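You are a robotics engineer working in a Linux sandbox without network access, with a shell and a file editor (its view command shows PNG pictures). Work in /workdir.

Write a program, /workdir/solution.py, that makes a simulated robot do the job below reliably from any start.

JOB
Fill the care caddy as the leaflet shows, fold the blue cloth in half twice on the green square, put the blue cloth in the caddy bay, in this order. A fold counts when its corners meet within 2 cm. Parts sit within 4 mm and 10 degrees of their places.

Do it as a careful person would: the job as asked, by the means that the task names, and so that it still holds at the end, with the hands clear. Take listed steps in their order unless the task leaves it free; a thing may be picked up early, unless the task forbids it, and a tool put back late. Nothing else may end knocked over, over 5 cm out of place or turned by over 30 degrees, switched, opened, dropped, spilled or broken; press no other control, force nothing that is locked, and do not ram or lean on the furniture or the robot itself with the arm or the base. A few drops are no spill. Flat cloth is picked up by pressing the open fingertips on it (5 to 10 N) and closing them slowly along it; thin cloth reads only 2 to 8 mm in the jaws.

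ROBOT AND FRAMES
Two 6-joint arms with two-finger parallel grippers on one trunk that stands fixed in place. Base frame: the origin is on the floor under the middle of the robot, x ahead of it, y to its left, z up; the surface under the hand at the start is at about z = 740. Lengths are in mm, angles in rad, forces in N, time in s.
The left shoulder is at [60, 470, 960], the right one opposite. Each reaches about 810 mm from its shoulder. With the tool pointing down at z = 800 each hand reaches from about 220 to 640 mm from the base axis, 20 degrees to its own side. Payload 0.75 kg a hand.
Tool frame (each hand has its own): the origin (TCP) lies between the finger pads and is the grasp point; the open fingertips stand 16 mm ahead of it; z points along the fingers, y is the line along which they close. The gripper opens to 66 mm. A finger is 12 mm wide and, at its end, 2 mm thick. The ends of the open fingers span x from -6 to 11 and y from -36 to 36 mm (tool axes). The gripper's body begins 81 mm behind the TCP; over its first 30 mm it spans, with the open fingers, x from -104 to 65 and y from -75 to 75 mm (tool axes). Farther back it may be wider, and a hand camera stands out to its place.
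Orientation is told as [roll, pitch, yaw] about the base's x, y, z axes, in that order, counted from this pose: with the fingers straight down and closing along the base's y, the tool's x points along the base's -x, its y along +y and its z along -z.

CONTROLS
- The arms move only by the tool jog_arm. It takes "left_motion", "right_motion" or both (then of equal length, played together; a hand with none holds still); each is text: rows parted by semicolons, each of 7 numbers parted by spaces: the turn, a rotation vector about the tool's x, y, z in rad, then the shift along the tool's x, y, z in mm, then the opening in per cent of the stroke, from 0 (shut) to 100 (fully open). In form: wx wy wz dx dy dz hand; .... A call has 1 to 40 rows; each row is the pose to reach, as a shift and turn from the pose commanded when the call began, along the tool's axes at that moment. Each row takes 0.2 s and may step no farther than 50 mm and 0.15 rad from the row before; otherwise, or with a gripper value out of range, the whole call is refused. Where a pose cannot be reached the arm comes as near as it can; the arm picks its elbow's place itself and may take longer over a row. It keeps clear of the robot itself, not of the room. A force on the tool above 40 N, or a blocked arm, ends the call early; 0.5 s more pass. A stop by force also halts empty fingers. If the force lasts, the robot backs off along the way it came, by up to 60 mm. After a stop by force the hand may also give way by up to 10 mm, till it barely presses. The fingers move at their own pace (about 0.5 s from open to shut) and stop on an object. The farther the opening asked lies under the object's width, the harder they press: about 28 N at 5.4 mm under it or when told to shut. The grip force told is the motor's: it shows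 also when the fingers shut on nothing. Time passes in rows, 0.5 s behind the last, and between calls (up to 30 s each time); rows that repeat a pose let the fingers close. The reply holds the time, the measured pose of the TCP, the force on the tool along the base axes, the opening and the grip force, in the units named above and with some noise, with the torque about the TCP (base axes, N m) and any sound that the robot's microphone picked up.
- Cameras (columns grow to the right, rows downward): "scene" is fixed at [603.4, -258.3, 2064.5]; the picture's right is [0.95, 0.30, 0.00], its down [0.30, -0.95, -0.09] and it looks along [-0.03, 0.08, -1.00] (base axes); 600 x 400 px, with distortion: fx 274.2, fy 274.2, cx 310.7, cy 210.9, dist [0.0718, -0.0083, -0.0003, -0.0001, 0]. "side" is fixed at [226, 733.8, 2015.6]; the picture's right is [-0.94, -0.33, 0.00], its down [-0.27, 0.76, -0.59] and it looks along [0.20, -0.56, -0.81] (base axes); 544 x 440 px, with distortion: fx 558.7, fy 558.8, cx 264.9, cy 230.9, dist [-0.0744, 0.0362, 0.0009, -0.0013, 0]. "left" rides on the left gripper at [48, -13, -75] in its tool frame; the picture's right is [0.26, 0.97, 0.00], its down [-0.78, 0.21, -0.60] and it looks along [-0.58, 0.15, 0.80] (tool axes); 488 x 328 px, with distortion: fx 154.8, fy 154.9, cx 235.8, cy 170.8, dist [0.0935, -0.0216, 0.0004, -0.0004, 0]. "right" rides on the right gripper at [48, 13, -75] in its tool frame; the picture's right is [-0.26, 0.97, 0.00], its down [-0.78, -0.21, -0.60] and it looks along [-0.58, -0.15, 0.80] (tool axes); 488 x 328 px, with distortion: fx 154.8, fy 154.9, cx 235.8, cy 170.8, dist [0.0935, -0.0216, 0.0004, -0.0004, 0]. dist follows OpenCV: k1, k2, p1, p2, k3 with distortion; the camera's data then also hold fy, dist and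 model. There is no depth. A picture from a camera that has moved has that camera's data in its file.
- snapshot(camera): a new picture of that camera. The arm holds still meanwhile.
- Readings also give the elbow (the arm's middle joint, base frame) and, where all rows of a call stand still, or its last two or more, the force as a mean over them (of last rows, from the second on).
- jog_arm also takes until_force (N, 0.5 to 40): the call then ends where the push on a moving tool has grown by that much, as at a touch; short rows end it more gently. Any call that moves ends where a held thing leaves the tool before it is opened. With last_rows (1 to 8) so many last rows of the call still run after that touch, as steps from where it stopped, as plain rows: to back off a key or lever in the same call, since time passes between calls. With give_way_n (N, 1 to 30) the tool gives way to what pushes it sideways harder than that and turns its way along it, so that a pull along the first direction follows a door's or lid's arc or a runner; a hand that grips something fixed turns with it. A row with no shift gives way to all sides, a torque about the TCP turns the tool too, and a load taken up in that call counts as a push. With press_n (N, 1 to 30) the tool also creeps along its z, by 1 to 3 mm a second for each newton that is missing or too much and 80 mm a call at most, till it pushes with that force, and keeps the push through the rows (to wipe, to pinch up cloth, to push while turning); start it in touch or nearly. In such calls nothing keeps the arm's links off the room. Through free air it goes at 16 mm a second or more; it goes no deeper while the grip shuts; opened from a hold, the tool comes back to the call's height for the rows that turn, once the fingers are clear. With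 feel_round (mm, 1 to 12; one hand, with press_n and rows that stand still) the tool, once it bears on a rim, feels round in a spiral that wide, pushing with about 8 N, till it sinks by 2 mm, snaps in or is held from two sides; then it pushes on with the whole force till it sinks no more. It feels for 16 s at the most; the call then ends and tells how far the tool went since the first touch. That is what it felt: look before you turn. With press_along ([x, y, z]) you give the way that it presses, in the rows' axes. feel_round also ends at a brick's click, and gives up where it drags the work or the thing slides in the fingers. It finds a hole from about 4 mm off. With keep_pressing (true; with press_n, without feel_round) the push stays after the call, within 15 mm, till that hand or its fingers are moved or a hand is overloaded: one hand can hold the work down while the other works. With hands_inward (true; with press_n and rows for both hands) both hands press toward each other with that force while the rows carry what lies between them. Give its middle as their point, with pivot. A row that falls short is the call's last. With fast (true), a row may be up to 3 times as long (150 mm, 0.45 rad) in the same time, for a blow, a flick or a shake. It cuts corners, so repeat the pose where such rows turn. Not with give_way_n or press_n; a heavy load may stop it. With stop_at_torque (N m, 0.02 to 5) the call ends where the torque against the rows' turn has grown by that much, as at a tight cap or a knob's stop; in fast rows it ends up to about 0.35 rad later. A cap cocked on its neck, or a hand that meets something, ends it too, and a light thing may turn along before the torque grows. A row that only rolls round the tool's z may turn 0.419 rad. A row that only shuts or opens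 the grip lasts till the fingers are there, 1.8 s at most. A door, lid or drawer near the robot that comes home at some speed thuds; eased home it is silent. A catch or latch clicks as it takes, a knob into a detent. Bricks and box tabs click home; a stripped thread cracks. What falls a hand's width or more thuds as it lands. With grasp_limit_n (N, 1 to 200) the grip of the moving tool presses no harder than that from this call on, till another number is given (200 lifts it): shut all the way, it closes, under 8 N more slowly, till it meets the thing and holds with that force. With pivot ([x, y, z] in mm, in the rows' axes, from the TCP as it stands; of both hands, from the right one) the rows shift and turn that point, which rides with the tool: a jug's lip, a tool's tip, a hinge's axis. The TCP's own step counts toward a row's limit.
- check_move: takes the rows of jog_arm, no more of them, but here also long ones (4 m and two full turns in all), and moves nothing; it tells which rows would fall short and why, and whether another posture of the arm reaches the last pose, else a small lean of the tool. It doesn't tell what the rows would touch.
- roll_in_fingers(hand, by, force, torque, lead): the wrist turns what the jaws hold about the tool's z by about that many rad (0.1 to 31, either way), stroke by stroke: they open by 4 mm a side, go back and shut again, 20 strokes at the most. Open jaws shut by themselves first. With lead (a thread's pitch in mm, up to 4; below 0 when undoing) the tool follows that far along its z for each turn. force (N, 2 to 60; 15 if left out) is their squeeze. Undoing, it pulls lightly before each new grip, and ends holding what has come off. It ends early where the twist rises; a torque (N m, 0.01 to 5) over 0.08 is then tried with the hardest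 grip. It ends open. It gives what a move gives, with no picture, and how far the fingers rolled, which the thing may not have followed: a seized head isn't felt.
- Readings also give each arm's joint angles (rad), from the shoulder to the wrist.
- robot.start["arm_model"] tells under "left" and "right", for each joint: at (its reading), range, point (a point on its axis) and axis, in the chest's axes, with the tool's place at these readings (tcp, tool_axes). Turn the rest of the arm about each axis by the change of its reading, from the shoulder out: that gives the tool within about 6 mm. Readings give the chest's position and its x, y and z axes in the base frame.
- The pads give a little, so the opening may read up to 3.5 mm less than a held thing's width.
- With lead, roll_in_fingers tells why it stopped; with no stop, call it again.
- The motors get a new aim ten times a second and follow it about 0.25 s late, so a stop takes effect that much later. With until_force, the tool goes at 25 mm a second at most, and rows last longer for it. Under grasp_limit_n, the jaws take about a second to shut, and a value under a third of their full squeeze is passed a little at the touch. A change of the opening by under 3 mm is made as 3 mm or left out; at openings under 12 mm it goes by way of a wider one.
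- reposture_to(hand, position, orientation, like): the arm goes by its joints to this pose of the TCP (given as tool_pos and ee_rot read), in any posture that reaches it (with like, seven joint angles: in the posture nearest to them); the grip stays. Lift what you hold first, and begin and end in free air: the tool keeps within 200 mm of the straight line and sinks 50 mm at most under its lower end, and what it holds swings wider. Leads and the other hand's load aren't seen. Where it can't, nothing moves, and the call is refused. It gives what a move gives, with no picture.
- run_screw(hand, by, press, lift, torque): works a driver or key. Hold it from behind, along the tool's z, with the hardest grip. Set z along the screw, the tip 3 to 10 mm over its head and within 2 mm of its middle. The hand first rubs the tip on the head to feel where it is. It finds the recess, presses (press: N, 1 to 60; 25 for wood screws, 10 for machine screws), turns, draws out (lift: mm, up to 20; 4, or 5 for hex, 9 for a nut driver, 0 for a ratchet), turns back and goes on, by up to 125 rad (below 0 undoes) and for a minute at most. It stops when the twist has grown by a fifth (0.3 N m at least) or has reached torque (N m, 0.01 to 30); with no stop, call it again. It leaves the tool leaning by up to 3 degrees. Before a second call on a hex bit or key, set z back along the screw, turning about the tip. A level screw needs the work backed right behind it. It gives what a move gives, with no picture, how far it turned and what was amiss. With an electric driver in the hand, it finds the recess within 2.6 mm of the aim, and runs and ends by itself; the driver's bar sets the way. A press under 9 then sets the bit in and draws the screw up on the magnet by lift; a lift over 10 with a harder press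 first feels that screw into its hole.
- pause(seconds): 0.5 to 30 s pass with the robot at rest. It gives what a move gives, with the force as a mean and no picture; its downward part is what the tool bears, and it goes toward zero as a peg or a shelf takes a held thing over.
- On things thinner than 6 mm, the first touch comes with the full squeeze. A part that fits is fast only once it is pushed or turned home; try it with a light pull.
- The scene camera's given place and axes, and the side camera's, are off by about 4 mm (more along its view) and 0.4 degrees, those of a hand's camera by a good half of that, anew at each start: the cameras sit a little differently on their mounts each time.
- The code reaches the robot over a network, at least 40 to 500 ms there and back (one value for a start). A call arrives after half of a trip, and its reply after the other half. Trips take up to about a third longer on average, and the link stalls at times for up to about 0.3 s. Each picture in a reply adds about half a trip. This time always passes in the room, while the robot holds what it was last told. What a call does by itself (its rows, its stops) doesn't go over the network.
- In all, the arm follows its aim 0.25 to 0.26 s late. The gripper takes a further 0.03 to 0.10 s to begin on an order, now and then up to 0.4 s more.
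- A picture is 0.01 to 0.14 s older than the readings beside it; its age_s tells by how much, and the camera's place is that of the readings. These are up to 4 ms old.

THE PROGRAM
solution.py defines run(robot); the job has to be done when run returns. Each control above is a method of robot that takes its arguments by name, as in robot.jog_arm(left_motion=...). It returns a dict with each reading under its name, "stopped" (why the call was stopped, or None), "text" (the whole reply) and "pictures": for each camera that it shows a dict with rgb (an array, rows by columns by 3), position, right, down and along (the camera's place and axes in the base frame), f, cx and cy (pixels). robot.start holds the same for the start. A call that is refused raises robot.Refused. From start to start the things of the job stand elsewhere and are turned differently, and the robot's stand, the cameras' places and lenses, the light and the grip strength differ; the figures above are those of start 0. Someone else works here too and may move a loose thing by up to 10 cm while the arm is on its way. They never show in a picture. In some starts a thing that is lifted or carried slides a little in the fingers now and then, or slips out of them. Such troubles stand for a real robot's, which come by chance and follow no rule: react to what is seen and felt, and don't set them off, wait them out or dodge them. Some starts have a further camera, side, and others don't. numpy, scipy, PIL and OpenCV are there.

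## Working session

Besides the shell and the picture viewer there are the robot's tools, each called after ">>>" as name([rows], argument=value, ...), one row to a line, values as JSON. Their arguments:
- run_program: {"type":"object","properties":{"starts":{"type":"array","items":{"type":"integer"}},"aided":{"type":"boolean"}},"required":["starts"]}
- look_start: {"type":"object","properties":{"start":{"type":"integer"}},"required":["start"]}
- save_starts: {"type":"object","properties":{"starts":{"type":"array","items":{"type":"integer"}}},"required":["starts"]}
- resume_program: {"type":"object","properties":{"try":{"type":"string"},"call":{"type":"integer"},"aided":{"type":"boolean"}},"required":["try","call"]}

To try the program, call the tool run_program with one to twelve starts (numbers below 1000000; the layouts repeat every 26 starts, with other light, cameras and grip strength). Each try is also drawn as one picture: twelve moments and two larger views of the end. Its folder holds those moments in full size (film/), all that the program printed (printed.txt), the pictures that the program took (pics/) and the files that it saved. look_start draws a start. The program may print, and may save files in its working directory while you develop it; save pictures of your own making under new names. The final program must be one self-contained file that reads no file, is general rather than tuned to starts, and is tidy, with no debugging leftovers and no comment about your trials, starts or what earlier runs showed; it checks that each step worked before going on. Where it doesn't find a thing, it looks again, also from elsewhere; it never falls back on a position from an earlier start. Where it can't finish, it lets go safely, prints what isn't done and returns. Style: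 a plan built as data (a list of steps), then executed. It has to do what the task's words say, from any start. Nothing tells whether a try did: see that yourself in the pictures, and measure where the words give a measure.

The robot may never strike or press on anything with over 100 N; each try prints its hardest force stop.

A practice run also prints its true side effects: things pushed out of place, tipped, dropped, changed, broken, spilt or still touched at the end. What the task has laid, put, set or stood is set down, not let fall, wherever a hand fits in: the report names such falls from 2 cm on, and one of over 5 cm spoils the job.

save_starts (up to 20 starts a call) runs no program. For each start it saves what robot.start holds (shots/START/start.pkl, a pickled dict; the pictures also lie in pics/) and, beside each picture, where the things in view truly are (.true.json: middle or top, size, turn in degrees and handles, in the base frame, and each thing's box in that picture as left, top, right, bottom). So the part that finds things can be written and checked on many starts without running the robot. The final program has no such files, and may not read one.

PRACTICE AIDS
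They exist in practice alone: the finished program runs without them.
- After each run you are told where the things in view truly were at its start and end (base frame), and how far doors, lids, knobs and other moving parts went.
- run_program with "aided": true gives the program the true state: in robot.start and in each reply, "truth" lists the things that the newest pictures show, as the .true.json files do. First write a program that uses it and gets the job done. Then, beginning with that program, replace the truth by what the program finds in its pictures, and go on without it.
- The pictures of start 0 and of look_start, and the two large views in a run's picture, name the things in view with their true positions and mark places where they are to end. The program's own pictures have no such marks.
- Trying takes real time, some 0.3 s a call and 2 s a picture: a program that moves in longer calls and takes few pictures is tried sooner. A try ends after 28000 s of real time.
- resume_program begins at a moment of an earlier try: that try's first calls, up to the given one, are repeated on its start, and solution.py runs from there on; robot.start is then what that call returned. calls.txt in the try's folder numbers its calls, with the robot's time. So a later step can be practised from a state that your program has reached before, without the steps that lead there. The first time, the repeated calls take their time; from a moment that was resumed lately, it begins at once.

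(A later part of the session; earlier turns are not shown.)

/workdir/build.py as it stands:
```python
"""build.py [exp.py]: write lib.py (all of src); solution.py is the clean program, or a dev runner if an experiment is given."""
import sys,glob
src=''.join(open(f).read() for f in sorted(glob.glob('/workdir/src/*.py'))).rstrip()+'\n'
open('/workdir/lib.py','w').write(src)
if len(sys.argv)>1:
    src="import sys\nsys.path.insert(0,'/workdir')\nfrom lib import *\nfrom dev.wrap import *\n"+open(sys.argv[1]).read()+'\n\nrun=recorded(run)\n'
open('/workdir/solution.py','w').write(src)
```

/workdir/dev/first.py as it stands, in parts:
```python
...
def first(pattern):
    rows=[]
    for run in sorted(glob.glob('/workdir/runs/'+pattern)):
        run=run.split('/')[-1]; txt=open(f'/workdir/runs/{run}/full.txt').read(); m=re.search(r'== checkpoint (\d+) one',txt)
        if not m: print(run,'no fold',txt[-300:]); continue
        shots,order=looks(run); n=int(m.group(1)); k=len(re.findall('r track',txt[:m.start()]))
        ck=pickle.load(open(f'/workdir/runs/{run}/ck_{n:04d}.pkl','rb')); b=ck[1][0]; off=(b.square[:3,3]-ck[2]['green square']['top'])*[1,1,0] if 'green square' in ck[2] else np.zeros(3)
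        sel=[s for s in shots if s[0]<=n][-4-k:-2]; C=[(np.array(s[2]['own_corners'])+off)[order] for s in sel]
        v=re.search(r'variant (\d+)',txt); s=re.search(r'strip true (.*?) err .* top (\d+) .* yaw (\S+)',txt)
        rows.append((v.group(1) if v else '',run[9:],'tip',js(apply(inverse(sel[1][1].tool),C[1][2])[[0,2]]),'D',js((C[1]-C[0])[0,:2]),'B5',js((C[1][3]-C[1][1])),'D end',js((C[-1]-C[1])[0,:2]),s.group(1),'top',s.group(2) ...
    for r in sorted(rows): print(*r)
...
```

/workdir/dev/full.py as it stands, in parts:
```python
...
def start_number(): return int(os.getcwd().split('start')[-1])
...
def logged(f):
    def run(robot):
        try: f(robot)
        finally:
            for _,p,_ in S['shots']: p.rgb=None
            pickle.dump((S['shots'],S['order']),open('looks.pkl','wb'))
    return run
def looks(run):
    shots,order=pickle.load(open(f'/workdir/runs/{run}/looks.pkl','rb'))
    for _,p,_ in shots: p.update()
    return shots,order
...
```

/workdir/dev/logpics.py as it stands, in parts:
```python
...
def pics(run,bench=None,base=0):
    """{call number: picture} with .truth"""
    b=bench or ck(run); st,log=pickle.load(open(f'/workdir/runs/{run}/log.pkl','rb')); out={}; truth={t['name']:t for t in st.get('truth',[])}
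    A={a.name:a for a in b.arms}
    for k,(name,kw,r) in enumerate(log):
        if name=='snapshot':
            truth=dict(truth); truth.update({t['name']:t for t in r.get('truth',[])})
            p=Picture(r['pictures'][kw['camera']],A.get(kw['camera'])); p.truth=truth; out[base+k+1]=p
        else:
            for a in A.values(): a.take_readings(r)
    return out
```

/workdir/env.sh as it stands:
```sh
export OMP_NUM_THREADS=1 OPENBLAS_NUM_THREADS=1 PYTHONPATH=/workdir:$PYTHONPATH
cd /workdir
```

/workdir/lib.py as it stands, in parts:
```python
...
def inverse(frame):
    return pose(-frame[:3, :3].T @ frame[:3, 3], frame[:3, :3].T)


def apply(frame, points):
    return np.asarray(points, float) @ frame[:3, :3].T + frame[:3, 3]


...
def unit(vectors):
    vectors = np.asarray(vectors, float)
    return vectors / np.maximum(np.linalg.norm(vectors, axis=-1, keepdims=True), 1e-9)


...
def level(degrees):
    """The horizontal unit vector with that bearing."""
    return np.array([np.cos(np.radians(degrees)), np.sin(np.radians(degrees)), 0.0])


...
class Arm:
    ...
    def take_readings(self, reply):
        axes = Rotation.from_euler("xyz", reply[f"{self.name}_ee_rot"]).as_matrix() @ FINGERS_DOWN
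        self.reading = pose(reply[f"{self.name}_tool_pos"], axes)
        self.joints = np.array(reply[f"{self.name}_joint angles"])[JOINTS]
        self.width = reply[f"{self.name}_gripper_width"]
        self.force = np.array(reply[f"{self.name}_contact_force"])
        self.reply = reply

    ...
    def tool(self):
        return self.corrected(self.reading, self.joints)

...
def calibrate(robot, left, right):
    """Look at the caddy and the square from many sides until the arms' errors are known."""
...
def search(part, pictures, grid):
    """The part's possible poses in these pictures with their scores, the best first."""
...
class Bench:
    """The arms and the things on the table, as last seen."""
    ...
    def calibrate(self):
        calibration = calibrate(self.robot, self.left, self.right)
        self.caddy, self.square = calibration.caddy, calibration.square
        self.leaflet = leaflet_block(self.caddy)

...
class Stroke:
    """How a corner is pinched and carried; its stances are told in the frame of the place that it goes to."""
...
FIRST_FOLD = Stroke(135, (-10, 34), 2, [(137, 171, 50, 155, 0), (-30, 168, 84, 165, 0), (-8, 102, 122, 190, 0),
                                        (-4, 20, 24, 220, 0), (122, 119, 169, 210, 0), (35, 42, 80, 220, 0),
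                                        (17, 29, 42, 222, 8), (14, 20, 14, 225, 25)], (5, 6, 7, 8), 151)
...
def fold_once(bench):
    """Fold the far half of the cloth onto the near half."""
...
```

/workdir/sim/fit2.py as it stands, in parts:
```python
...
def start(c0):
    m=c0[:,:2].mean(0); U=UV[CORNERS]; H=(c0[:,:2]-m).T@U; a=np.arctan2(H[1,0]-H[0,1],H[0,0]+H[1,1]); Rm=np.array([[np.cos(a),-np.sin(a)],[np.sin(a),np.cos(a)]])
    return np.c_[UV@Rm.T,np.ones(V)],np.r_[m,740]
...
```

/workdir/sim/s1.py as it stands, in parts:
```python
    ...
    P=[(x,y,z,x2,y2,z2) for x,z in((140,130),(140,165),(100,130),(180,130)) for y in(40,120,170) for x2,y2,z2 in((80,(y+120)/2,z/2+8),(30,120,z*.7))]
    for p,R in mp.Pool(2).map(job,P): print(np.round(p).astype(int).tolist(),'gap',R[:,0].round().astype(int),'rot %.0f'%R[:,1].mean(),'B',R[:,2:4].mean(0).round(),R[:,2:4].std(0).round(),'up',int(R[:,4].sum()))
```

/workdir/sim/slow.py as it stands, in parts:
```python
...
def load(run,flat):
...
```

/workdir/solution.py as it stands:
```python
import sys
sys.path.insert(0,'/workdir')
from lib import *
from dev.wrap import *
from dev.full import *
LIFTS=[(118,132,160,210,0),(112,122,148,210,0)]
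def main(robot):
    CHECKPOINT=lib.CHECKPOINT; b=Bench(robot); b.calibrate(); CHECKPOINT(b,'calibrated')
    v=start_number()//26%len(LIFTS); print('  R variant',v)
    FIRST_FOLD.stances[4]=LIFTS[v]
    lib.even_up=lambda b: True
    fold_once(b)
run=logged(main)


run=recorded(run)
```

```bash
cd /workdir && . ./env.sh && cat > /tmp/f2.py <<'E'
from dev.full import *
import sys,re,copy
rows=[]
for run in sorted(glob.glob('/workdir/runs/'+sys.argv[1])):
    run=run.split('/')[-1]
    try:
        txt=open(f'/workdir/runs/{run}/full.txt').read(); m=re.search(r'== checkpoint (\d+) one',txt)
        if not m: continue
        shots,order=looks(run); n=int(m.group(1)); k=len(re.findall('r track',txt[:m.start()]))
        ck=pickle.load(open(f'/workdir/runs/{run}/ck_{n:04d}.pkl','rb')); b=ck[1][0]; off=(b.square[:3,3]-ck[2]['green square']['top'])*[1,1,0]
        sel=[s for s in shots if s[0]<=n][-4-k:-2]; C=[(np.array(s[2]['own_corners'])+off)[order] for s in sel]
        v=re.search(r'variant (\d+)',txt); s=re.search(r'strip true (.*?) seen .* top (\d+) .* yaw (\S+)',txt)
        tip=apply(inverse(sel[1][1].tool),C[1][2])
        _,L=pickle.load(open(f'/workdir/runs/{run}/log.pkl','rb')); arm=b.right
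        n0=sel[0][0]; P=[]
        for j in range(n0-1,sel[1][0]):
            nm,kw,r=L[j]
            if nm=='jog_arm':
                arm.take_readings(r); P.append(('press_n' in kw,arm.tool,arm.force))
        pr=[i for i,p in enumerate(P) if p[0]]
        A=C[0][2]; ax=sel[0][1].tool[:3,0]; ay=sel[0][1].tool[:3,1]
        f=lambda T:js([(A-apply(T,TIP))@ax,(A-apply(T,TIP))@ay])
        T=P[pr[1]][1]
        diag=unit(C[0][2]-C[0][1])
        rows.append((tip[0],run,v.group(1) if v else '-','tip',js(tip[[0,2]]),'before',f(P[pr[0]-1][1]),'pressed',f(P[pr[0]][1]),'closed',f(T),'z %.1f'%(apply(T,TIP)[2]-TABLE),'xtilt %.1f ytilt %.1f'%tuple(np.degrees(T[2,:2])),'rot %.0f'%(np.degrees(ax@diag)),s.group(1),'top',s.group(2),'yaw',s.group(3)))
    except Exception as e: print(run,repr(e))
for r in sorted(rows): print(*r[1:])
E
python /tmp/f2.py '10[2-5]_*'
```

```text
102_start109 0 tip [-10,2] before [0,-10] pressed [0,-9] closed [-1,-24] z 5.1 xtilt 0.8 ytilt 0.6 rot -1 A [13,-2] B [-27,10] top 40 yaw -2
105_start187 1 tip [-8,2] before [-1,-11] pressed [-1,-10] closed [0,-27] z 3.2 xtilt 0.9 ytilt 0.8 rot -1 A [12,24] B [-14,65] top 55 yaw -5
103_start102 3 tip [-8,1] before [-4,-16] pressed [-4,-16] closed [-4,-28] z 0.6 xtilt 0.6 ytilt 0.3 rot -1 A [25,-2] B [-19,12] top 38 yaw 4
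105_start200 1 tip [-7,2] before [-1,-12] pressed [0,-12] closed [-1,-26] z 3.2 xtilt 0.9 ytilt 0.4 rot -1 A [11,4] B [-14,42] top 35 yaw -3
105_start215 0 tip [-6,-1] before [-2,-11] pressed [-3,-10] closed [-2,-27] z 0.3 xtilt 1.1 ytilt 0.4 rot -0 A [21,2] B [-28,15] top 29 yaw -4
102_start148 1 tip [-5,1] before [-4,-12] pressed [-4,-11] closed [-5,-24] z 2.4 xtilt 1.0 ytilt 0.3 rot -2 A [32,-1] B [-18,13] top 35 yaw 9
103_start76 2 tip [-5,6] before [-9,-3] pressed [-9,-1] closed [-9,-15] z 0.4 xtilt 0.9 ytilt 0.4 rot -1 A [12,7] B [7,-6] top 18 yaw 1
105_start183 1 tip [-5,1] before [0,-13] pressed [-2,-11] closed [-1,-28] z 0.3 xtilt 1.1 ytilt 0.6 rot -0 A [43,-7] B [-13,24] top 37 yaw 7
103_start85 3 tip [-4,5] before [-6,-1] pressed [-7,1] closed [-6,-16] z 0.3 xtilt 0.6 ytilt 0.0 rot -1 A [10,7] B [8,-6] top 17 yaw 0
104_start165 - tip [-3,-5] before [-1,-11] pressed [-2,-10] closed [-2,-24] z 2.6 xtilt 1.1 ytilt 0.1 rot -2 A [-1,-6] B [-32,12] top 18 yaw 1
104_start156 - tip [-3,2] before [-4,-14] pressed [-3,-12] closed [-4,-26] z 1.5 xtilt 1.0 ytilt 0.2 rot -2 A [16,2] B [3,3] top 17 yaw 1
105_start213 0 tip [-2,4] before [-1,-12] pressed [-1,-11] closed [-1,-26] z 3.7 xtilt 0.6 ytilt 0.7 rot -1 A [15,-3] B [-24,13] top 38 yaw -2
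105_start189 1 tip [-2,2] before [-2,-11] pressed [-2,-10] closed [-1,-28] z 1.7 xtilt 0.7 ytilt 0.5 rot -1 A [35,8] B [-18,40] top 41 yaw 3
102_start135 1 tip [-1,5] before [-1,-10] pressed [-1,-10] closed [-3,-26] z 4.3 xtilt 1.3 ytilt 0.4 rot -2 A [17,1] B [-19,9] top 35 yaw -0
103_start57 2 tip [0,4] before [0,-12] pressed [-1,-10] closed [-1,-26] z 3.8 xtilt 0.8 ytilt 0.5 rot -1 A [19,5] B [-13,1] top 43 yaw -2
105_start232 0 tip [1,-5] before [-4,-7] pressed [-4,-7] closed [-3,-21] z -0.3 xtilt 0.8 ytilt 0.3 rot -1 A [21,9] B [0,27] top 31 yaw 5
104_start159 - tip [1,7] before [0,-14] pressed [-2,-11] closed [-1,-29] z 1.0 xtilt 1.1 ytilt 0.4 rot -2 A [12,3] B [1,3] top 18 yaw -2
105_start209 0 tip [1,7] before [-1,-15] pressed [-1,-13] closed [0,-31] z -0.2 xtilt 0.9 ytilt 0.8 rot -0 A [21,6] B [0,18] top 24 yaw 4
102_start137 1 tip [2,4] before [-2,-12] pressed [-2,-11] closed [-3,-25] z 0.7 xtilt 0.7 ytilt 0.3 rot -1 A [7,6] B [-2,3] top 19 yaw -1
103_start70 2 tip [2,-3] before [0,-13] pressed [-2,-11] closed [-4,-24] z 2.9 xtilt 1.5 ytilt -0.1 rot -1 A [14,18] B [29,18] top 48 yaw 0
104_start170 - tip [2,9] before [-2,-14] pressed [-4,-9] closed [-3,-26] z 0.1 xtilt 1.2 ytilt 0.1 rot -1 A [4,7] B [0,-7] top 18 yaw 4
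102_start105 0 tip [2,9] before [0,-14] pressed [-2,-10] closed [-1,-26] z 0.9 xtilt 1.2 ytilt 0.3 rot -1 A [11,11] B [19,-8] top 20 yaw 9
105_start216 0 tip [3,6] before [-3,-11] pressed [-4,-10] closed [-2,-28] z -0.2 xtilt 0.7 ytilt 0.4 rot -1 A [20,7] B [1,15] top 22 yaw 3
102_start154 1 tip [3,5] before [-6,-15] pressed [-6,-12] closed [-7,-26] z -0.8 xtilt 1.0 ytilt 0.1 rot -1 A [4,2] B [-14,8] top 21 yaw 1
103_start96 3 tip [3,8] before [-1,-12] pressed [-3,-8] closed [-4,-22] z 3.1 xtilt 1.3 ytilt -0.4 rot -1 A [8,8] B [1,-3] top 19 yaw 1
103_start53 2 tip [3,6] before [-1,-15] pressed [-2,-13] closed [-3,-27] z 0.3 xtilt 1.0 ytilt 0.3 rot -1 A [0,30] B [1,11] top 39 yaw 5
103_start79 3 tip [3,6] before [1,-15] pressed [-1,-11] closed [-1,-28] z 0.7 xtilt 0.9 ytilt -0.0 rot -1 A [17,6] B [1,8] top 16 yaw 9
104_start169 - tip [4,7] before [-4,-13] pressed [-4,-11] closed [-4,-26] z 0.6 xtilt 0.7 ytilt 0.2 rot -1 A [4,9] B [-2,-5] top 26 yaw -2
105_start226 0 tip [4,-4] before [0,-10] pressed [-1,-10] closed [-2,-25] z 3.3 xtilt 0.9 ytilt 0.5 rot -1 A [22,7] B [1,20] top 26 yaw 7
105_start190 1 tip [4,6] before [-3,-11] pressed [-5,-9] closed [-4,-27] z 0.0 xtilt 0.7 ytilt 0.3 rot -1 A [21,12] B [1,21] top 29 yaw 2
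102_start138 1 tip [5,8] before [-3,-12] pressed [-5,-9] closed [-4,-25] z 0.4 xtilt 0.9 ytilt -0.2 rot -2 A [12,7] B [2,1] top 18 yaw 1
103_start60 2 tip [5,7] before [-4,-12] pressed [-7,-9] closed [-5,-27] z 0.0 xtilt 0.7 ytilt 0.2 rot -2 A [6,6] B [-1,-3] top 19 yaw -1
102_start112 0 tip [5,7] before [-3,-12] pressed [-5,-8] closed [-4,-27] z 0.4 xtilt 0.7 ytilt 0.1 rot -2 A [14,5] B [6,3] top 16 yaw 9
102_start131 1 tip [5,5] before [1,-15] pressed [-2,-11] closed [-2,-27] z -0.1 xtilt 0.9 ytilt 0.3 rot -1 A [-13,31] B [1,12] top 37 yaw 5
105_start206 1 tip [5,-7] before [-5,-14] pressed [-5,-13] closed [-4,-28] z -0.9 xtilt 0.6 ytilt 0.7 rot -1 A [21,6] B [1,23] top 29 yaw 9
102_start122 0 tip [6,10] before [-1,-11] pressed [-4,-6] closed [-3,-23] z 3.9 xtilt 1.2 ytilt 0.0 rot -1 A [13,6] B [4,2] top 16 yaw 7
104_start175 - tip [6,5] before [0,-14] pressed [-1,-11] closed [-1,-27] z 0.5 xtilt 0.8 ytilt 0.2 rot -1 A [17,16] B [3,13] top 26 yaw 7
103_start83 3 tip [6,7] before [-2,-10] pressed [-2,-8] closed [-1,-23] z 3.8 xtilt 0.8 ytilt 0.2 rot -2 A [4,3] B [-11,2] top 20 yaw -2
103_start59 2 tip [7,2] before [-2,-13] pressed [-3,-11] closed [-3,-27] z -0.3 xtilt 0.7 ytilt 0.7 rot -1 A [16,20] B [35,16] top 52 yaw -1
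103_start86 3 tip [9,4] before [-4,-11] pressed [-5,-9] closed [-4,-25] z 1.2 xtilt 0.9 ytilt 0.3 rot -2 A [18,15] B [5,12] top 25 yaw 9
104_start158 - tip [10,7] before [-3,-10] pressed [-3,-9] closed [-3,-24] z 5.0 xtilt 1.2 ytilt 0.3 rot -2 A [16,14] B [2,4] top 24 yaw 10
104_start168 - tip [12,4] before [-3,-12] pressed [-3,-11] closed [-3,-26] z 1.5 xtilt 0.9 ytilt 0.4 rot -2 A [17,12] B [1,12] top 20 yaw 13
```

```bash
cd /workdir && . ./env.sh && cat > exp/c5.py <<'E'
from dev.full import *
VARIANTS=[(3,(118,130,162,210,0)),(7,(118,130,162,210,0))]
def main(robot):
    CHECKPOINT=lib.CHECKPOINT; b=Bench(robot); b.calibrate(); CHECKPOINT(b,'calibrated')
    v=start_number()//26%len(VARIANTS); print('  R variant',v)
    aside,FIRST_FOLD.stances[4]=VARIANTS[v]
    old=Stroke.pinch_pose
    Stroke.pinch_pose=lambda s,corner,closing,flipped: old(s,corner+aside*level(closing-90),closing,flipped)
    lib.even_up=lambda b: True
    fold_once(b)
run=logged(main)
E
python build.py exp/c5.py; python -c "
from lib import *
print(level(-135-90))"
```

```text
[-0.70710678  0.70710678  0.        ]
```

>>> run_program(starts=[287,291,293,294,304,310,313,317,319,320,330,336], aided=true)

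```text
start 287: the program ran to its end; ended at 209 s after 82 calls; force stops 0; side effects: none; picture: runs/107_start287/film.png
truly, at the start (base frame, mm): grease tub middle [318.0, 280.0, 764.0], turned 23.0 degrees; oil bottle middle [314.0, 113.0, 785.0], turned -151.0 degrees; red nozzle brush middle [277.0, -146.0, 793.0], turned -61.0 degrees; yellow nozzle brush middle [325.0, -76.0, 793.0], turned -124.0 degrees; purple nozzle brush middle [327.0, 33.0, 793.0], turned -76.0 degrees; grease tub lid middle [275.0, 195.0, 746.0], turned 81.0 degrees; oil bottle cap middle [294.0, -17.0, 749.0], turned 88.0 degrees; blue cloth middle [452.0, -188.0, 741.0], its own corners [[265.0, -106.0, 741.0], [363.0, -365.0, 741.0], [630.0, -271.0, 741.0], [529.0, -8.0, 743.0]], 100% lying open; green square top [527.0, -515.0, 740.0], turned 90.0 degrees; caddy bay top [462.0, 100.0, 744.0], turned 90.0 degrees; care caddy middle [462.0, 155.0, 750.0], turned -90.0 degrees
truly, at the end (base frame, mm): grease tub middle [318.0, 280.0, 764.0], turned 23.0 degrees; oil bottle middle [314.0, 113.0, 785.0], turned -151.0 degrees; red nozzle brush middle [277.0, -146.0, 793.0], turned -61.0 degrees; yellow nozzle brush middle [325.0, -76.0, 793.0], turned -124.0 degrees; purple nozzle brush middle [327.0, 33.0, 793.0], turned -76.0 degrees; grease tub lid middle [275.0, 195.0, 746.0], turned 81.0 degrees; oil bottle cap middle [294.0, -17.0, 749.0], turned 88.0 degrees; blue cloth middle [391.0, -463.0, 743.0], its own corners [[311.0, -324.0, 741.0], [337.0, -603.0, 741.0], [336.0, -608.0, 743.0], [312.0, -333.0, 742.0]], 54% lying open; green square top [527.0, -515.0, 740.0], turned 90.0 degrees; caddy bay top [462.0, 100.0, 744.0], turned 90.0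 degrees; seal tin middle [422.0, 717.0, 750.0], turned -78.0 degrees; folded orange t-shirt middle [448.0, -979.0, 749.0], turned -91.0 degrees; folded orange t-shirt middle [431.0, -984.0, 769.0], turned -89.0 degrees; fuse carton middle [512.0, 713.0, 750.0], turned -96.0 degrees; care caddy middle [462.0, 155.0, 750.0], turned -90.0 degrees; filter cartridge middle [602.0, 718.0, 750.0], turned -90.0 degrees
truly, parts that move: white spares box right front ear turns from 90 (shut) to 0 (open) degrees: -0 at the start, -0 to -0 on the way, -0 at the end

start 291: the program ran to its end; ended at 241 s after 85 calls; force stops 0; side effects: none; picture: runs/107_start291/film.png
truly, at the start (base frame, mm): grease tub middle [310.0, 216.0, 764.0], turned 100.0 degrees; oil bottle middle [394.0, -87.0, 785.0], turned 147.0 degrees; red nozzle brush middle [308.0, -87.0, 793.0], turned -75.0 degrees; yellow nozzle brush middle [391.0, -194.0, 793.0], turned -64.0 degrees; purple nozzle brush middle [361.0, 33.0, 793.0], turned -57.0 degrees; grease tub lid middle [294.0, 75.0, 746.0], turned 90.0 degrees; oil bottle cap middle [338.0, -228.0, 749.0], turned 133.0 degrees; blue cloth middle [576.0, -182.0, 741.0], its own corners [[425.0, -46.0, 751.0], [438.0, -324.0, 741.0], [720.0, -314.0, 741.0], [704.0, -33.0, 743.0]], 100% lying open; green square top [577.0, -565.0, 740.0], turned 90.0 degrees; caddy bay top [512.0, 50.0, 744.0], turned 90.0 degrees; care caddy middle [512.0, 105.0, 750.0], turned -90.0 degrees
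truly, at the end (base frame, mm): grease tub middle [310.0, 216.0, 764.0], turned 100.0 degrees; oil bottle middle [394.0, -87.0, 785.0], turned 147.0 degrees; red nozzle brush middle [308.0, -87.0, 793.0], turned -75.0 degrees; yellow nozzle brush middle [391.0, -194.0, 793.0], turned -64.0 degrees; purple nozzle brush middle [361.0, 33.0, 793.0], turned -57.0 degrees; grease tub lid middle [294.0, 75.0, 746.0], turned 90.0 degrees; oil bottle cap middle [338.0, -228.0, 749.0], turned 133.0 degrees; blue cloth middle [411.0, -457.0, 743.0], its own corners [[350.0, -310.0, 741.0], [341.0, -590.0, 741.0], [340.0, -595.0, 743.0], [349.0, -317.0, 742.0]], 54% lying open; green square top [577.0, -565.0, 740.0], turned 90.0 degrees; caddy bay top [512.0, 50.0, 744.0], turned 90.0 degrees; seal tin middle [472.0, 667.0, 750.0], turned -78.0 degrees; fuse carton middle [562.0, 663.0, 750.0], turned -96.0 degrees; white spares box right front ear middle [480.0, 770.0, 741.0], turned to -0.0 degrees (shut 90.0, open 0.0); folded orange t-shirt middle [498.0, -1029.0, 749.0], turned -91.0 degrees; folded orange t-shirt middle [481.0, -1034.0, 769.0], turned -89.0 degrees; filter cartridge middle [652.0, 668.0, 750.0], turned -90.0 degrees
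truly, parts that move: white spares box right front ear turns from 90 (shut) to 0 (open) degrees: -0 at the start, -0 to -0 on the way, -0 at the end

start 293: the program ran to its end; ended at 218 s after 93 calls; force stops 0; side effects: none; picture: runs/107_start293/film.png
truly, at the start (base frame, mm): grease tub middle [356.0, 228.0, 764.0], turned 39.0 degrees; oil bottle middle [407.0, 61.0, 785.0], turned 23.0 degrees; red nozzle brush middle [393.0, -102.0, 793.0], turned -92.0 degrees; yellow nozzle brush middle [428.0, -225.0, 793.0], turned -94.0 degrees; purple nozzle brush middle [388.0, -36.0, 793.0], turned -79.0 degrees; grease tub lid middle [385.0, 130.0, 746.0], turned -162.0 degrees; oil bottle cap middle [409.0, -152.0, 749.0], turned 113.0 degrees; blue cloth middle [618.0, -195.0, 741.0], its own corners [[468.0, -53.0, 741.0], [476.0, -334.0, 741.0], [759.0, -331.0, 741.0], [752.0, -50.0, 743.0]], 100% lying open; green square top [627.0, -565.0, 740.0], turned 90.0 degrees; caddy bay top [562.0, 50.0, 744.0], turned 90.0 degrees; care caddy middle [562.0, 105.0, 750.0], turned -90.0 degrees
truly, at the end (base frame, mm): grease tub middle [356.0, 228.0, 764.0], turned 39.0 degrees; oil bottle middle [407.0, 61.0, 785.0], turned 23.0 degrees; red nozzle brush middle [393.0, -102.0, 793.0], turned -92.0 degrees; yellow nozzle brush middle [428.0, -225.0, 793.0], turned -94.0 degrees; purple nozzle brush middle [388.0, -36.0, 793.0], turned -79.0 degrees; grease tub lid middle [385.0, 130.0, 746.0], turned -162.0 degrees; oil bottle cap middle [409.0, -152.0, 749.0], turned 113.0 degrees; blue cloth middle [411.0, -474.0, 743.0], its own corners [[338.0, -332.0, 741.0], [345.0, -612.0, 741.0], [345.0, -613.0, 743.0], [349.0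, -336.0, 743.0]], 54% lying open; green square top [627.0, -565.0, 740.0], turned 90.0 degrees; caddy bay top [562.0, 50.0, 744.0], turned 90.0 degrees; folded orange t-shirt middle [548.0, -1029.0, 749.0], turned -91.0 degrees; folded orange t-shirt middle [531.0, -1034.0, 769.0], turned -89.0 degrees
truly, parts that move: white spares box right front ear turns from 90 (shut) to 0 (open) degrees: -0 at the start, -0 to -0 on the way, -0 at the end

start 294: the program ran to its end; ended at 202 s after 81 calls; force stops 0; side effects: none; picture: runs/107_start294/film.png
truly, at the start (base frame, mm): grease tub middle [379.0, 282.0, 764.0], turned 115.0 degrees; oil bottle middle [372.0, -158.0, 785.0], turned 141.0 degrees; red nozzle brush middle [346.0, 0.0, 793.0], turned -84.0 degrees; yellow nozzle brush middle [412.0, -78.0, 793.0], turned -108.0 degrees; purple nozzle brush middle [459.0, -55.0, 793.0], turned -61.0 degrees; grease tub lid middle [375.0, 120.0, 746.0], turned 73.0 degrees; oil bottle cap middle [383.0, 200.0, 749.0], turned 123.0 degrees; blue cloth middle [621.0, -150.0, 741.0], its own corners [[481.0, 2.0, 741.0], [470.0, -280.0, 741.0], [753.0, -295.0, 741.0], [764.0, -15.0, 743.0]], 100% lying open; green square top [627.0, -515.0, 740.0], turned 90.0 degrees; caddy bay top [562.0, 100.0, 744.0], turned 90.0 degrees; care caddy middle [562.0, 155.0, 750.0], turned -90.0 degrees
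truly, at the end (base frame, mm): grease tub middle [379.0, 282.0, 764.0], turned 115.0 degrees; oil bottle middle [372.0, -158.0, 785.0], turned 141.0 degrees; red nozzle brush middle [346.0, 0.0, 793.0], turned -84.0 degrees; yellow nozzle brush middle [412.0, -78.0, 793.0], turned -108.0 degrees; purple nozzle brush middle [459.0, -55.0, 793.0], turned -61.0 degrees; grease tub lid middle [375.0, 120.0, 746.0], turned 73.0 degrees; oil bottle cap middle [383.0, 200.0, 749.0], turned 123.0 degrees; blue cloth middle [423.0, -493.0, 743.0], its own corners [[358.0, -344.0, 741.0], [352.0, -625.0, 741.0], [357.0, -633.0, 742.0], [357.0, -356.0, 743.0]], 54% lying open; green square top [627.0, -515.0, 740.0], turned 90.0 degrees; caddy bay top [562.0, 100.0, 744.0], turned 90.0 degrees; folded orange t-shirt middle [548.0, -979.0, 749.0], turned -91.0 degrees; folded orange t-shirt middle [531.0, -984.0, 769.0], turned -89.0 degrees; seal tin middle [522.0, 718.0, 750.0], turned -78.0 degrees; care caddy middle [562.0, 155.0, 750.0], turned -90.0 degrees; fuse carton middle [612.0, 713.0, 750.0], turned -96.0 degrees

start 304: the program ran to its end; ended at 214 s after 81 calls; force stops 0; side effects: none; picture: runs/107_start304/film.png
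truly, at the start (base frame, mm): grease tub middle [316.0, 222.0, 764.0], turned -99.0 degrees; oil bottle middle [379.0, -41.0, 785.0], turned 152.0 degrees; red nozzle brush middle [286.0, -123.0, 793.0], turned -121.0 degrees; yellow nozzle brush middle [343.0, -230.0, 793.0], turned -63.0 degrees; purple nozzle brush middle [282.0, -62.0, 793.0], turned -103.0 degrees; grease tub lid middle [363.0, 36.0, 746.0], turned 99.0 degrees; oil bottle cap middle [374.0, 186.0, 749.0], turned 131.0 degrees; blue cloth middle [495.0, -223.0, 741.0], its own corners [[364.0, -64.0, 741.0], [336.0, -344.0, 741.0], [618.0, -376.0, 741.0], [645.0, -97.0, 743.0]], 100% lying open; green square top [577.0, -565.0, 740.0], turned 90.0 degrees; caddy bay top [512.0, 50.0, 744.0], turned 90.0 degrees; care caddy middle [512.0, 105.0, 750.0], turned -90.0 degrees
truly, at the end (base frame, mm): grease tub middle [316.0, 222.0, 764.0], turned -99.0 degrees; oil bottle middle [379.0, -41.0, 785.0], turned 152.0 degrees; red nozzle brush middle [286.0, -123.0, 793.0], turned -121.0 degrees; yellow nozzle brush middle [388.0, -197.0, 750.0], turned -55.0 degrees; purple nozzle brush middle [282.0, -62.0, 793.0], turned -103.0 degrees; grease tub lid middle [363.0, 36.0, 746.0], turned 99.0 degrees; oil bottle cap middle [374.0, 186.0, 749.0], turned 131.0 degrees; blue cloth middle [400.0, -463.0, 743.0], its own corners [[341.0, -316.0, 741.0], [338.0, -595.0, 741.0], [321.0, -601.0, 741.0], [342.0, -321.0, 743.0]], 56% lying open; green square top [577.0, -565.0, 740.0], turned 90.0 degrees; caddy bay top [512.0, 50.0, 744.0], turned 90.0 degrees; fuse carton middle [562.0, 663.0, 750.0], turned -96.0 degrees; white spares box right front ear middle [480.0, 770.0, 741.0], turned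 to -0.0 degrees (shut 90.0, open 0.0); folded orange t-shirt middle [498.0, -1029.0, 749.0], turned -91.0 degrees; folded orange t-shirt middle [481.0, -1034.0, 769.0], turned -89.0 degrees; filter cartridge middle [652.0, 668.0, 750.0], turned -90.0 degrees; care caddy middle [512.0, 105.0, 750.0], turned -90.0 degrees
truly, parts that move: white spares box right front ear turns from 90 (shut) to 0 (open) degrees: -0 at the start, -0 to -0 on the way, -0 at the end

start 310: the program ran to its end; ended at 149 s after 56 calls; force stops 0; side effects: none; picture: runs/107_start310/film.png
truly, at the start (base frame, mm): grease tub middle [373.0, 199.0, 764.0], turned 75.0 degrees; oil bottle middle [365.0, 24.0, 785.0], turned -178.0 degrees; red nozzle brush middle [331.0, -69.0, 793.0], turned -57.0 degrees; yellow nozzle brush middle [345.0, -159.0, 793.0], turned -97.0 degrees; purple nozzle brush middle [284.0, -88.0, 793.0], turned -58.0 degrees; grease tub lid middle [318.0, 100.0, 746.0], turned 104.0 degrees; oil bottle cap middle [329.0, -208.0, 749.0], turned 140.0 degrees; blue cloth middle [506.0, -219.0, 741.0], its own corners [[357.0, -76.0, 741.0], [363.0, -357.0, 741.0], [646.0, -356.0, 741.0], [641.0, -76.0, 743.0]], 100% lying open; green square top [577.0, -565.0, 740.0], turned 90.0 degrees; caddy bay top [512.0, 50.0, 744.0], turned 90.0 degrees; care caddy middle [512.0, 105.0, 750.0], turned -90.0 degrees; caddy leaflet middle [747.0, 32.0, 873.0], turned -91.0 degrees
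truly, at the end (base frame, mm): grease tub middle [373.0, 199.0, 764.0], turned 75.0 degrees; oil bottle middle [365.0, 24.0, 785.0], turned -178.0 degrees; red nozzle brush middle [331.0, -69.0, 793.0], turned -57.0 degrees; yellow nozzle brush middle [345.0, -159.0, 793.0], turned -97.0 degrees; purple nozzle brush middle [284.0, -88.0, 793.0], turned -58.0 degrees; grease tub lid middle [318.0, 100.0, 746.0], turned 104.0 degrees; oil bottle cap middle [329.0, -208.0, 749.0], turned 140.0 degrees; blue cloth middle [473.0, -461.0, 741.0], its own corners [[325.0, -318.0, 741.0], [331.0, -600.0, 741.0], [612.0, -598.0, 741.0], [607.0, -317.0, 743.0]], 100% lying open; green square top [577.0, -565.0, 740.0], turned 90.0 degrees; caddy bay top [512.0, 50.0, 744.0], turned 90.0 degrees; seal tin middle [472.0, 667.0, 750.0], turned -78.0 degrees; caddy leaflet middle [747.0, 32.0, 873.0], turned -91.0 degrees; fuse carton middle [562.0, 663.0, 750.0], turned -96.0 degrees; filter cartridge middle [652.0, 668.0, 750.0], turned -90.0 degrees; care caddy middle [512.0, 105.0, 750.0], turned -90.0 degrees
truly, parts that move: white spares box right front ear turns from 90 (shut) to 0 (open) degrees: -0 at the start, -0 to -0 on the way, -0 at the end
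Traceback (most recent call last):
  File "/workdir/dev/wrap.py", line 35, in g
  File "/workdir/dev/full.py", line 44, in run
  File "solution.py", line 14, in main
  File "/workdir/lib.py", line 2000, in fold_once
  File "/workdir/lib.py", line 1927, in carry_on
  File "/workdir/lib.py", line 1791, in carry_corner
  File "/workdir/lib.py", line 1995, in far_corner
lib.Trouble: the cloth's corner is not where it was

start 313: the program ran to its end; ended at 202 s after 80 calls; force stops 0; side effects: none; picture: runs/107_start313/film.png
truly, at the start (base frame, mm): grease tub middle [318.0, 280.0, 764.0], turned 23.0 degrees; oil bottle middle [314.0, 113.0, 785.0], turned -151.0 degrees; red nozzle brush middle [277.0, -146.0, 793.0], turned -61.0 degrees; yellow nozzle brush middle [325.0, -76.0, 793.0], turned -124.0 degrees; purple nozzle brush middle [327.0, 33.0, 793.0], turned -76.0 degrees; grease tub lid middle [275.0, 195.0, 746.0], turned 81.0 degrees; oil bottle cap middle [294.0, -17.0, 749.0], turned 88.0 degrees; blue cloth middle [452.0, -188.0, 741.0], its own corners [[265.0, -106.0, 741.0], [363.0, -365.0, 741.0], [630.0, -271.0, 741.0], [529.0, -8.0, 743.0]], 100% lying open; green square top [527.0, -515.0, 740.0], turned 90.0 degrees; caddy bay top [462.0, 100.0, 744.0], turned 90.0 degrees; care caddy middle [462.0, 155.0, 750.0], turned -90.0 degrees
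truly, at the end (base frame, mm): grease tub middle [318.0, 280.0, 764.0], turned 23.0 degrees; oil bottle middle [314.0, 113.0, 785.0], turned -151.0 degrees; red nozzle brush middle [277.0, -146.0, 793.0], turned -61.0 degrees; yellow nozzle brush middle [325.0, -76.0, 793.0], turned -124.0 degrees; purple nozzle brush middle [327.0, 33.0, 793.0], turned -76.0 degrees; grease tub lid middle [275.0, 195.0, 746.0], turned 81.0 degrees; oil bottle cap middle [294.0, -17.0, 749.0], turned 88.0 degrees; blue cloth middle [389.0, -458.0, 743.0], its own corners [[305.0, -322.0, 741.0], [335.0, -599.0, 741.0], [335.0, -602.0, 743.0], [314.0, -327.0, 743.0]], 54% lying open; green square top [527.0, -515.0, 740.0], turned 90.0 degrees; caddy bay top [462.0, 100.0, 744.0], turned 90.0 degrees; seal tin middle [422.0, 717.0, 750.0], turned -78.0 degrees; folded orange t-shirt middle [448.0, -979.0, 749.0], turned -91.0 degrees; folded orange t-shirt middle [431.0, -984.0, 769.0], turned -89.0 degrees; fuse carton middle [512.0, 713.0, 750.0], turned -96.0 degrees; care caddy middle [462.0, 155.0, 750.0], turned -90.0 degrees; filter cartridge middle [602.0, 718.0, 750.0], turned -90.0 degrees
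truly, parts that move: white spares box right front ear turns from 90 (shut) to 0 (open) degrees: -0 at the start, -0 to -0 on the way, -0 at the end

start 317: the program ran to its end; ended at 243 s after 97 calls; force stops 0; side effects: none; picture: runs/107_start317/film.png
truly, at the start (base frame, mm): grease tub middle [310.0, 216.0, 764.0], turned 100.0 degrees; oil bottle middle [394.0, -87.0, 785.0], turned 147.0 degrees; red nozzle brush middle [308.0, -87.0, 793.0], turned -75.0 degrees; yellow nozzle brush middle [391.0, -194.0, 793.0], turned -64.0 degrees; purple nozzle brush middle [361.0, 33.0, 793.0], turned -57.0 degrees; grease tub lid middle [294.0, 75.0, 746.0], turned 90.0 degrees; oil bottle cap middle [338.0, -228.0, 749.0], turned 133.0 degrees; blue cloth middle [576.0, -182.0, 741.0], its own corners [[425.0, -46.0, 751.0], [438.0, -324.0, 741.0], [720.0, -314.0, 741.0], [704.0, -33.0, 743.0]], 100% lying open; green square top [577.0, -565.0, 740.0], turned 90.0 degrees; caddy bay top [512.0, 50.0, 744.0], turned 90.0 degrees; care caddy middle [512.0, 105.0, 750.0], turned -90.0 degrees
truly, at the end (base frame, mm): grease tub middle [310.0, 216.0, 764.0], turned 100.0 degrees; oil bottle middle [394.0, -87.0, 785.0], turned 147.0 degrees; red nozzle brush middle [308.0, -87.0, 793.0], turned -75.0 degrees; yellow nozzle brush middle [391.0, -194.0, 793.0], turned -64.0 degrees; purple nozzle brush middle [361.0, 33.0, 793.0], turned -57.0 degrees; grease tub lid middle [294.0, 75.0, 746.0], turned 90.0 degrees; oil bottle cap middle [338.0, -228.0, 749.0], turned 133.0 degrees; blue cloth middle [403.0, -471.0, 745.0], its own corners [[351.0, -318.0, 741.0], [337.0, -598.0, 741.0], [327.0, -603.0, 743.0], [360.0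, -327.0, 743.0]], 52% lying open; green square top [577.0, -565.0, 740.0], turned 90.0 degrees; caddy bay top [512.0, 50.0, 744.0], turned 90.0 degrees; seal tin middle [472.0, 667.0, 750.0], turned -78.0 degrees; fuse carton middle [562.0, 663.0, 750.0], turned -96.0 degrees; folded orange t-shirt middle [498.0, -1029.0, 749.0], turned -91.0 degrees; folded orange t-shirt middle [481.0, -1034.0, 769.0], turned -89.0 degrees; filter cartridge middle [652.0, 668.0, 750.0], turned -90.0 degrees; care caddy middle [512.0, 105.0, 750.0], turned -90.0 degrees
truly, parts that move: white spares box right front ear turns from 90 (shut) to 0 (open) degrees: -0 at the start, -0 to -0 on the way, -0 at the end

start 319: the program ran to its end; ended at 220 s after 90 calls; force stops 0; side effects: none; picture: runs/107_start319/film.png
truly, at the start (base frame, mm): grease tub middle [356.0, 228.0, 764.0], turned 39.0 degrees; oil bottle middle [407.0, 61.0, 785.0], turned 23.0 degrees; red nozzle brush middle [393.0, -102.0, 793.0], turned -92.0 degrees; yellow nozzle brush middle [428.0, -225.0, 793.0], turned -94.0 degrees; purple nozzle brush middle [388.0, -36.0, 793.0], turned -79.0 degrees; grease tub lid middle [385.0, 130.0, 746.0], turned -162.0 degrees; oil bottle cap middle [409.0, -152.0, 749.0], turned 113.0 degrees; blue cloth middle [618.0, -195.0, 741.0], its own corners [[468.0, -53.0, 741.0], [476.0, -334.0, 741.0], [759.0, -331.0, 741.0], [752.0, -50.0, 743.0]], 100% lying open; green square top [627.0, -565.0, 740.0], turned 90.0 degrees; caddy bay top [562.0, 50.0, 744.0], turned 90.0 degrees; care caddy middle [562.0, 105.0, 750.0], turned -90.0 degrees
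truly, at the end (base frame, mm): grease tub middle [356.0, 228.0, 764.0], turned 39.0 degrees; oil bottle middle [407.0, 61.0, 785.0], turned 23.0 degrees; red nozzle brush middle [393.0, -102.0, 793.0], turned -92.0 degrees; yellow nozzle brush middle [428.0, -225.0, 793.0], turned -94.0 degrees; purple nozzle brush middle [388.0, -36.0, 793.0], turned -79.0 degrees; grease tub lid middle [385.0, 130.0, 746.0], turned -162.0 degrees; oil bottle cap middle [409.0, -152.0, 749.0], turned 113.0 degrees; blue cloth middle [406.0, -496.0, 745.0], its own corners [[357.0, -345.0, 741.0], [344.0, -624.0, 741.0], [321.0, -624.0, 741.0], [366.0, -349.0, 743.0]], 50% lying open; green square top [627.0, -565.0, 740.0], turned 90.0 degrees; caddy bay top [562.0, 50.0, 744.0], turned 90.0 degrees; seal tin middle [522.0, 668.0, 750.0], turned -78.0 degrees; fuse carton middle [612.0, 663.0, 750.0], turned -96.0 degrees; folded orange t-shirt middle [548.0, -1029.0, 749.0], turned -91.0 degrees; folded orange t-shirt middle [531.0, -1034.0, 769.0], turned -89.0 degrees; white spares box right front ear middle [529.0, 771.0, 741.0], turned to -0.0 degrees (shut 90.0, open 0.0)
truly, parts that move: white spares box right front ear turns from 90 (shut) to 0 (open) degrees: -0 at the start, -0 to -0 on the way, -0 at the end

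start 320: the program ran to its end; ended at 219 s after 93 calls; force stops 0; side effects: none; picture: runs/107_start320/film.png
truly, at the start (base frame, mm): grease tub middle [379.0, 282.0, 764.0], turned 115.0 degrees; oil bottle middle [372.0, -158.0, 785.0], turned 141.0 degrees; red nozzle brush middle [346.0, 0.0, 793.0], turned -84.0 degrees; yellow nozzle brush middle [412.0, -78.0, 793.0], turned -108.0 degrees; purple nozzle brush middle [459.0, -55.0, 793.0], turned -61.0 degrees; grease tub lid middle [375.0, 120.0, 746.0], turned 73.0 degrees; oil bottle cap middle [383.0, 200.0, 749.0], turned 123.0 degrees; blue cloth middle [621.0, -150.0, 741.0], its own corners [[481.0, 1.0, 741.0], [470.0, -280.0, 741.0], [753.0, -296.0, 741.0], [764.0, -15.0, 743.0]], 100% lying open; green square top [627.0, -515.0, 740.0], turned 90.0 degrees; caddy bay top [562.0, 100.0, 744.0], turned 90.0 degrees; care caddy middle [562.0, 155.0, 750.0], turned -90.0 degrees
truly, at the end (base frame, mm): grease tub middle [379.0, 282.0, 764.0], turned 115.0 degrees; oil bottle middle [372.0, -158.0, 785.0], turned 141.0 degrees; red nozzle brush middle [346.0, 0.0, 793.0], turned -84.0 degrees; yellow nozzle brush middle [412.0, -78.0, 793.0], turned -108.0 degrees; purple nozzle brush middle [459.0, -55.0, 793.0], turned -61.0 degrees; grease tub lid middle [375.0, 120.0, 746.0], turned 73.0 degrees; oil bottle cap middle [383.0, 200.0, 749.0], turned 123.0 degrees; blue cloth middle [423.0, -488.0, 743.0], its own corners [[353.0, -341.0, 741.0], [354.0, -622.0, 741.0], [363.0, -632.0, 743.0], [357.0, -353.0, 743.0]], 54% lying open; green square top [627.0, -515.0, 740.0], turned 90.0 degrees; caddy bay top [562.0, 100.0, 744.0], turned 90.0 degrees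; folded orange t-shirt middle [548.0, -979.0, 749.0], turned -91.0 degrees; folded orange t-shirt middle [531.0, -984.0, 769.0], turned -89.0 degrees; seal tin middle [522.0, 717.0, 750.0], turned -78.0 degrees; care caddy middle [562.0, 155.0, 750.0], turned -90.0 degrees; fuse carton middle [612.0, 713.0, 750.0], turned -96.0 degrees

start 330: the program ran to its end; ended at 210 s after 83 calls; force stops 0; side effects: none; picture: runs/107_start330/film.png
truly, at the start (base frame, mm): grease tub middle [316.0, 222.0, 764.0], turned -99.0 degrees; oil bottle middle [379.0, -41.0, 785.0], turned 152.0 degrees; red nozzle brush middle [286.0, -123.0, 793.0], turned -121.0 degrees; yellow nozzle brush middle [343.0, -230.0, 793.0], turned -63.0 degrees; purple nozzle brush middle [282.0, -62.0, 793.0], turned -103.0 degrees; grease tub lid middle [363.0, 36.0, 746.0], turned 99.0 degrees; oil bottle cap middle [374.0, 186.0, 749.0], turned 131.0 degrees; blue cloth middle [495.0, -223.0, 741.0], its own corners [[364.0, -64.0, 741.0], [336.0, -344.0, 741.0], [618.0, -376.0, 741.0], [645.0, -97.0, 743.0]], 100% lying open; green square top [577.0, -565.0, 740.0], turned 90.0 degrees; caddy bay top [512.0, 50.0, 744.0], turned 90.0 degrees; care caddy middle [512.0, 105.0, 750.0], turned -90.0 degrees
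truly, at the end (base frame, mm): grease tub middle [316.0, 222.0, 764.0], turned -99.0 degrees; oil bottle middle [379.0, -41.0, 785.0], turned 152.0 degrees; red nozzle brush middle [286.0, -123.0, 793.0], turned -121.0 degrees; yellow nozzle brush middle [343.0, -230.0, 793.0], turned -63.0 degrees; purple nozzle brush middle [282.0, -62.0, 793.0], turned -103.0 degrees; grease tub lid middle [363.0, 36.0, 746.0], turned 99.0 degrees; oil bottle cap middle [374.0, 186.0, 749.0], turned 131.0 degrees; blue cloth middle [366.0, -435.0, 746.0], its own corners [[287.0, -297.0, 741.0], [316.0, -578.0, 741.0], [318.0, -568.0, 743.0], [313.0, -294.0, 741.0]], 45% lying open; green square top [577.0, -565.0, 740.0], turned 90.0 degrees; caddy bay top [512.0, 50.0, 744.0], turned 90.0 degrees; folded orange t-shirt middle [498.0, -1029.0, 749.0], turned -91.0 degrees; folded orange t-shirt middle [481.0, -1034.0, 769.0], turned -89.0 degrees; care caddy middle [512.0, 105.0, 750.0], turned -90.0 degrees
truly, parts that move: white spares box right front ear turns from 90 (shut) to 0 (open) degrees: -0 at the start, -0 to -0 on the way, -0 at the end

start 336: the program ran to its end; ended at 202 s after 79 calls; force stops 0; side effects: none; picture: runs/107_start336/film.png
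truly, at the start (base frame, mm): grease tub middle [373.0, 199.0, 764.0], turned 75.0 degrees; oil bottle middle [365.0, 24.0, 785.0], turned -178.0 degrees; red nozzle brush middle [331.0, -69.0, 793.0], turned -57.0 degrees; yellow nozzle brush middle [345.0, -159.0, 793.0], turned -97.0 degrees; purple nozzle brush middle [284.0, -88.0, 793.0], turned -58.0 degrees; grease tub lid middle [318.0, 100.0, 746.0], turned 104.0 degrees; oil bottle cap middle [329.0, -208.0, 749.0], turned 140.0 degrees; blue cloth middle [506.0, -219.0, 741.0], its own corners [[357.0, -76.0, 741.0], [363.0, -357.0, 741.0], [646.0, -356.0, 741.0], [641.0, -76.0, 743.0]], 100% lying open; green square top [577.0, -565.0, 740.0], turned 90.0 degrees; caddy bay top [512.0, 50.0, 744.0], turned 90.0 degrees; care caddy middle [512.0, 105.0, 750.0], turned -90.0 degrees
truly, at the end (base frame, mm): grease tub middle [373.0, 199.0, 764.0], turned 75.0 degrees; oil bottle middle [365.0, 24.0, 785.0], turned -178.0 degrees; red nozzle brush middle [331.0, -69.0, 793.0], turned -57.0 degrees; yellow nozzle brush middle [345.0, -159.0, 793.0], turned -97.0 degrees; purple nozzle brush middle [284.0, -88.0, 793.0], turned -58.0 degrees; grease tub lid middle [318.0, 100.0, 746.0], turned 104.0 degrees; oil bottle cap middle [329.0, -205.0, 749.0], turned 98.0 degrees; blue cloth middle [399.0, -455.0, 743.0], its own corners [[328.0, -313.0, 741.0], [337.0, -594.0, 741.0], [329.0, -590.0, 742.0], [333.0, -317.0, 743.0]], 53% lying open; green square top [577.0, -565.0, 740.0], turned 90.0 degrees; caddy bay top [512.0, 50.0, 744.0], turned 90.0 degrees; seal tin middle [472.0, 667.0, 750.0], turned -78.0 degrees; fuse carton middle [562.0, 663.0, 750.0], turned -96.0 degrees; folded orange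 t-shirt middle [498.0, -1029.0, 749.0], turned -91.0 degrees; folded orange t-shirt middle [481.0, -1034.0, 769.0], turned -89.0 degrees; care caddy middle [512.0, 105.0, 750.0], turned -90.0 degrees
truly, parts that move: white spares box right front ear turns from 90 (shut) to 0 (open) degrees: -0 at the start, -0 to -0 on the way, -0 at the end
```

```bash
cd /workdir && . ./env.sh && python /tmp/f2.py '107_*' | sed 's/before.*closed/closed/; s/xtilt.*rot -*[0-9]//' | sort -k2,2 -s; python -m dev.first '107_*'
```

```text
107_start330 0 tip [-3,1] closed [4,-27] z 2.9  A [26,0] B [3,10] top 39 yaw 6
107_start319 0 tip [-3,1] closed [2,-28] z 0.3  A [9,4] B [-23,-1] top 40 yaw -3
107_start320 0 tip [6,9] closed [-1,-25] z -0.1  A [4,12] B [9,-10] top 18 yaw 0
107_start336 0 tip [6,-4] closed [-1,-28] z -0.6  A [5,4] B [-8,4] top 20 yaw 2
107_start317 0 tip [7,8] closed [3,-26] z 3.6  A [9,9] B [-10,-5] top 39 yaw -3
107_start313 0 tip [11,3] closed [3,-29] z 1.4  A [8,6] B [0,-3] top 19 yaw 6
107_start304 1 tip [2,1] closed [5,-25] z 3.4  A [1,5] B [-17,-6] top 22 yaw -1
107_start291 1 tip [6,-4] closed [7,-26] z 3.5  A [-1,7] B [-1,-5] top 18 yaw -2
107_start293 1 tip [7,-3] closed [4,-29] z 0.4  A [11,4] B [0,-1] top 18 yaw 1
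107_start287 1 tip [9,4] closed [7,-29] z 0.4  A [0,9] B [-1,-5] top 19 yaw 5
107_start294 1 tip [12,4] closed [4,-28] z -0.7  A [-1,12] B [5,-8] top 19 yaw -1
107_start310 no fold .frame(side), track, sight)
  File "/workdir/lib.py", line 1791, in carry_corner
    corner = sight(arm.look())
  File "/workdir/lib.py", line 1995, in far_corner
    raise Trouble("the cloth's corner is not where it was")
lib.Trouble: the cloth's corner is not where it was
 calls 56 wall 153 cpu 9

0 313 tip [11,3] D [9,8] B5 [1,-7,1] D end [-12,2] A [8,6] B [0,-3] seen [4,6] [1,3] top 19 yaw 6
0 317 tip [7,8] D [14,7] B5 [0,-26,0] D end [-1,1] A [9,9] B [-10,-5] seen [8,8] [0,1] top 39 yaw -3
0 319 tip [-3,1] D [16,9] B5 [-11,-21,1] D end [0,0] A [9,4] B [-23,-1] seen [7,7] [-24,1] top 40 yaw -3
0 320 tip [6,9] D [9,7] B5 [20,-28,0] D end [0,0] A [4,12] B [9,-10] seen [3,14] [11,-8] top 18 yaw 0
0 330 tip [-3,1] D [1,10] B5 [17,-12,1] D end [-36,18] A [26,0] B [3,10] seen [21,3] [3,9] top 39 yaw 6
0 336 tip [6,-4] D [12,10] B5 [-4,-15,2] D end [-9,0] A [5,4] B [-8,4] seen [2,3] [-8,7] top 20 yaw 2
1 287 tip [9,4] D [8,7] B5 [2,-19,0] D end [-3,1] A [0,9] B [-1,-5] seen [0,9] [1,1] top 19 yaw 5
1 291 tip [6,-4] D [14,7] B5 [1,-20,0] D end [-5,3] A [-1,7] B [-1,-5] seen [-2,7] [0,1] top 18 yaw -2
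1 293 tip [7,-3] D [13,10] B5 [2,-18,0] D end [-18,8] A [11,4] B [0,-1] seen [11,6] [2,1] top 18 yaw 1
1 294 tip [12,4] D [7,5] B5 [16,-28,0] D end [0,0] A [-1,12] B [5,-8] seen [1,12] [8,-10] top 19 yaw -1
1 304 tip [2,1] D [15,7] B5 [-2,-31,0] D end [-2,1] A [1,5] B [-17,-6] seen [1,6] [-15,2] top 22 yaw -1
```

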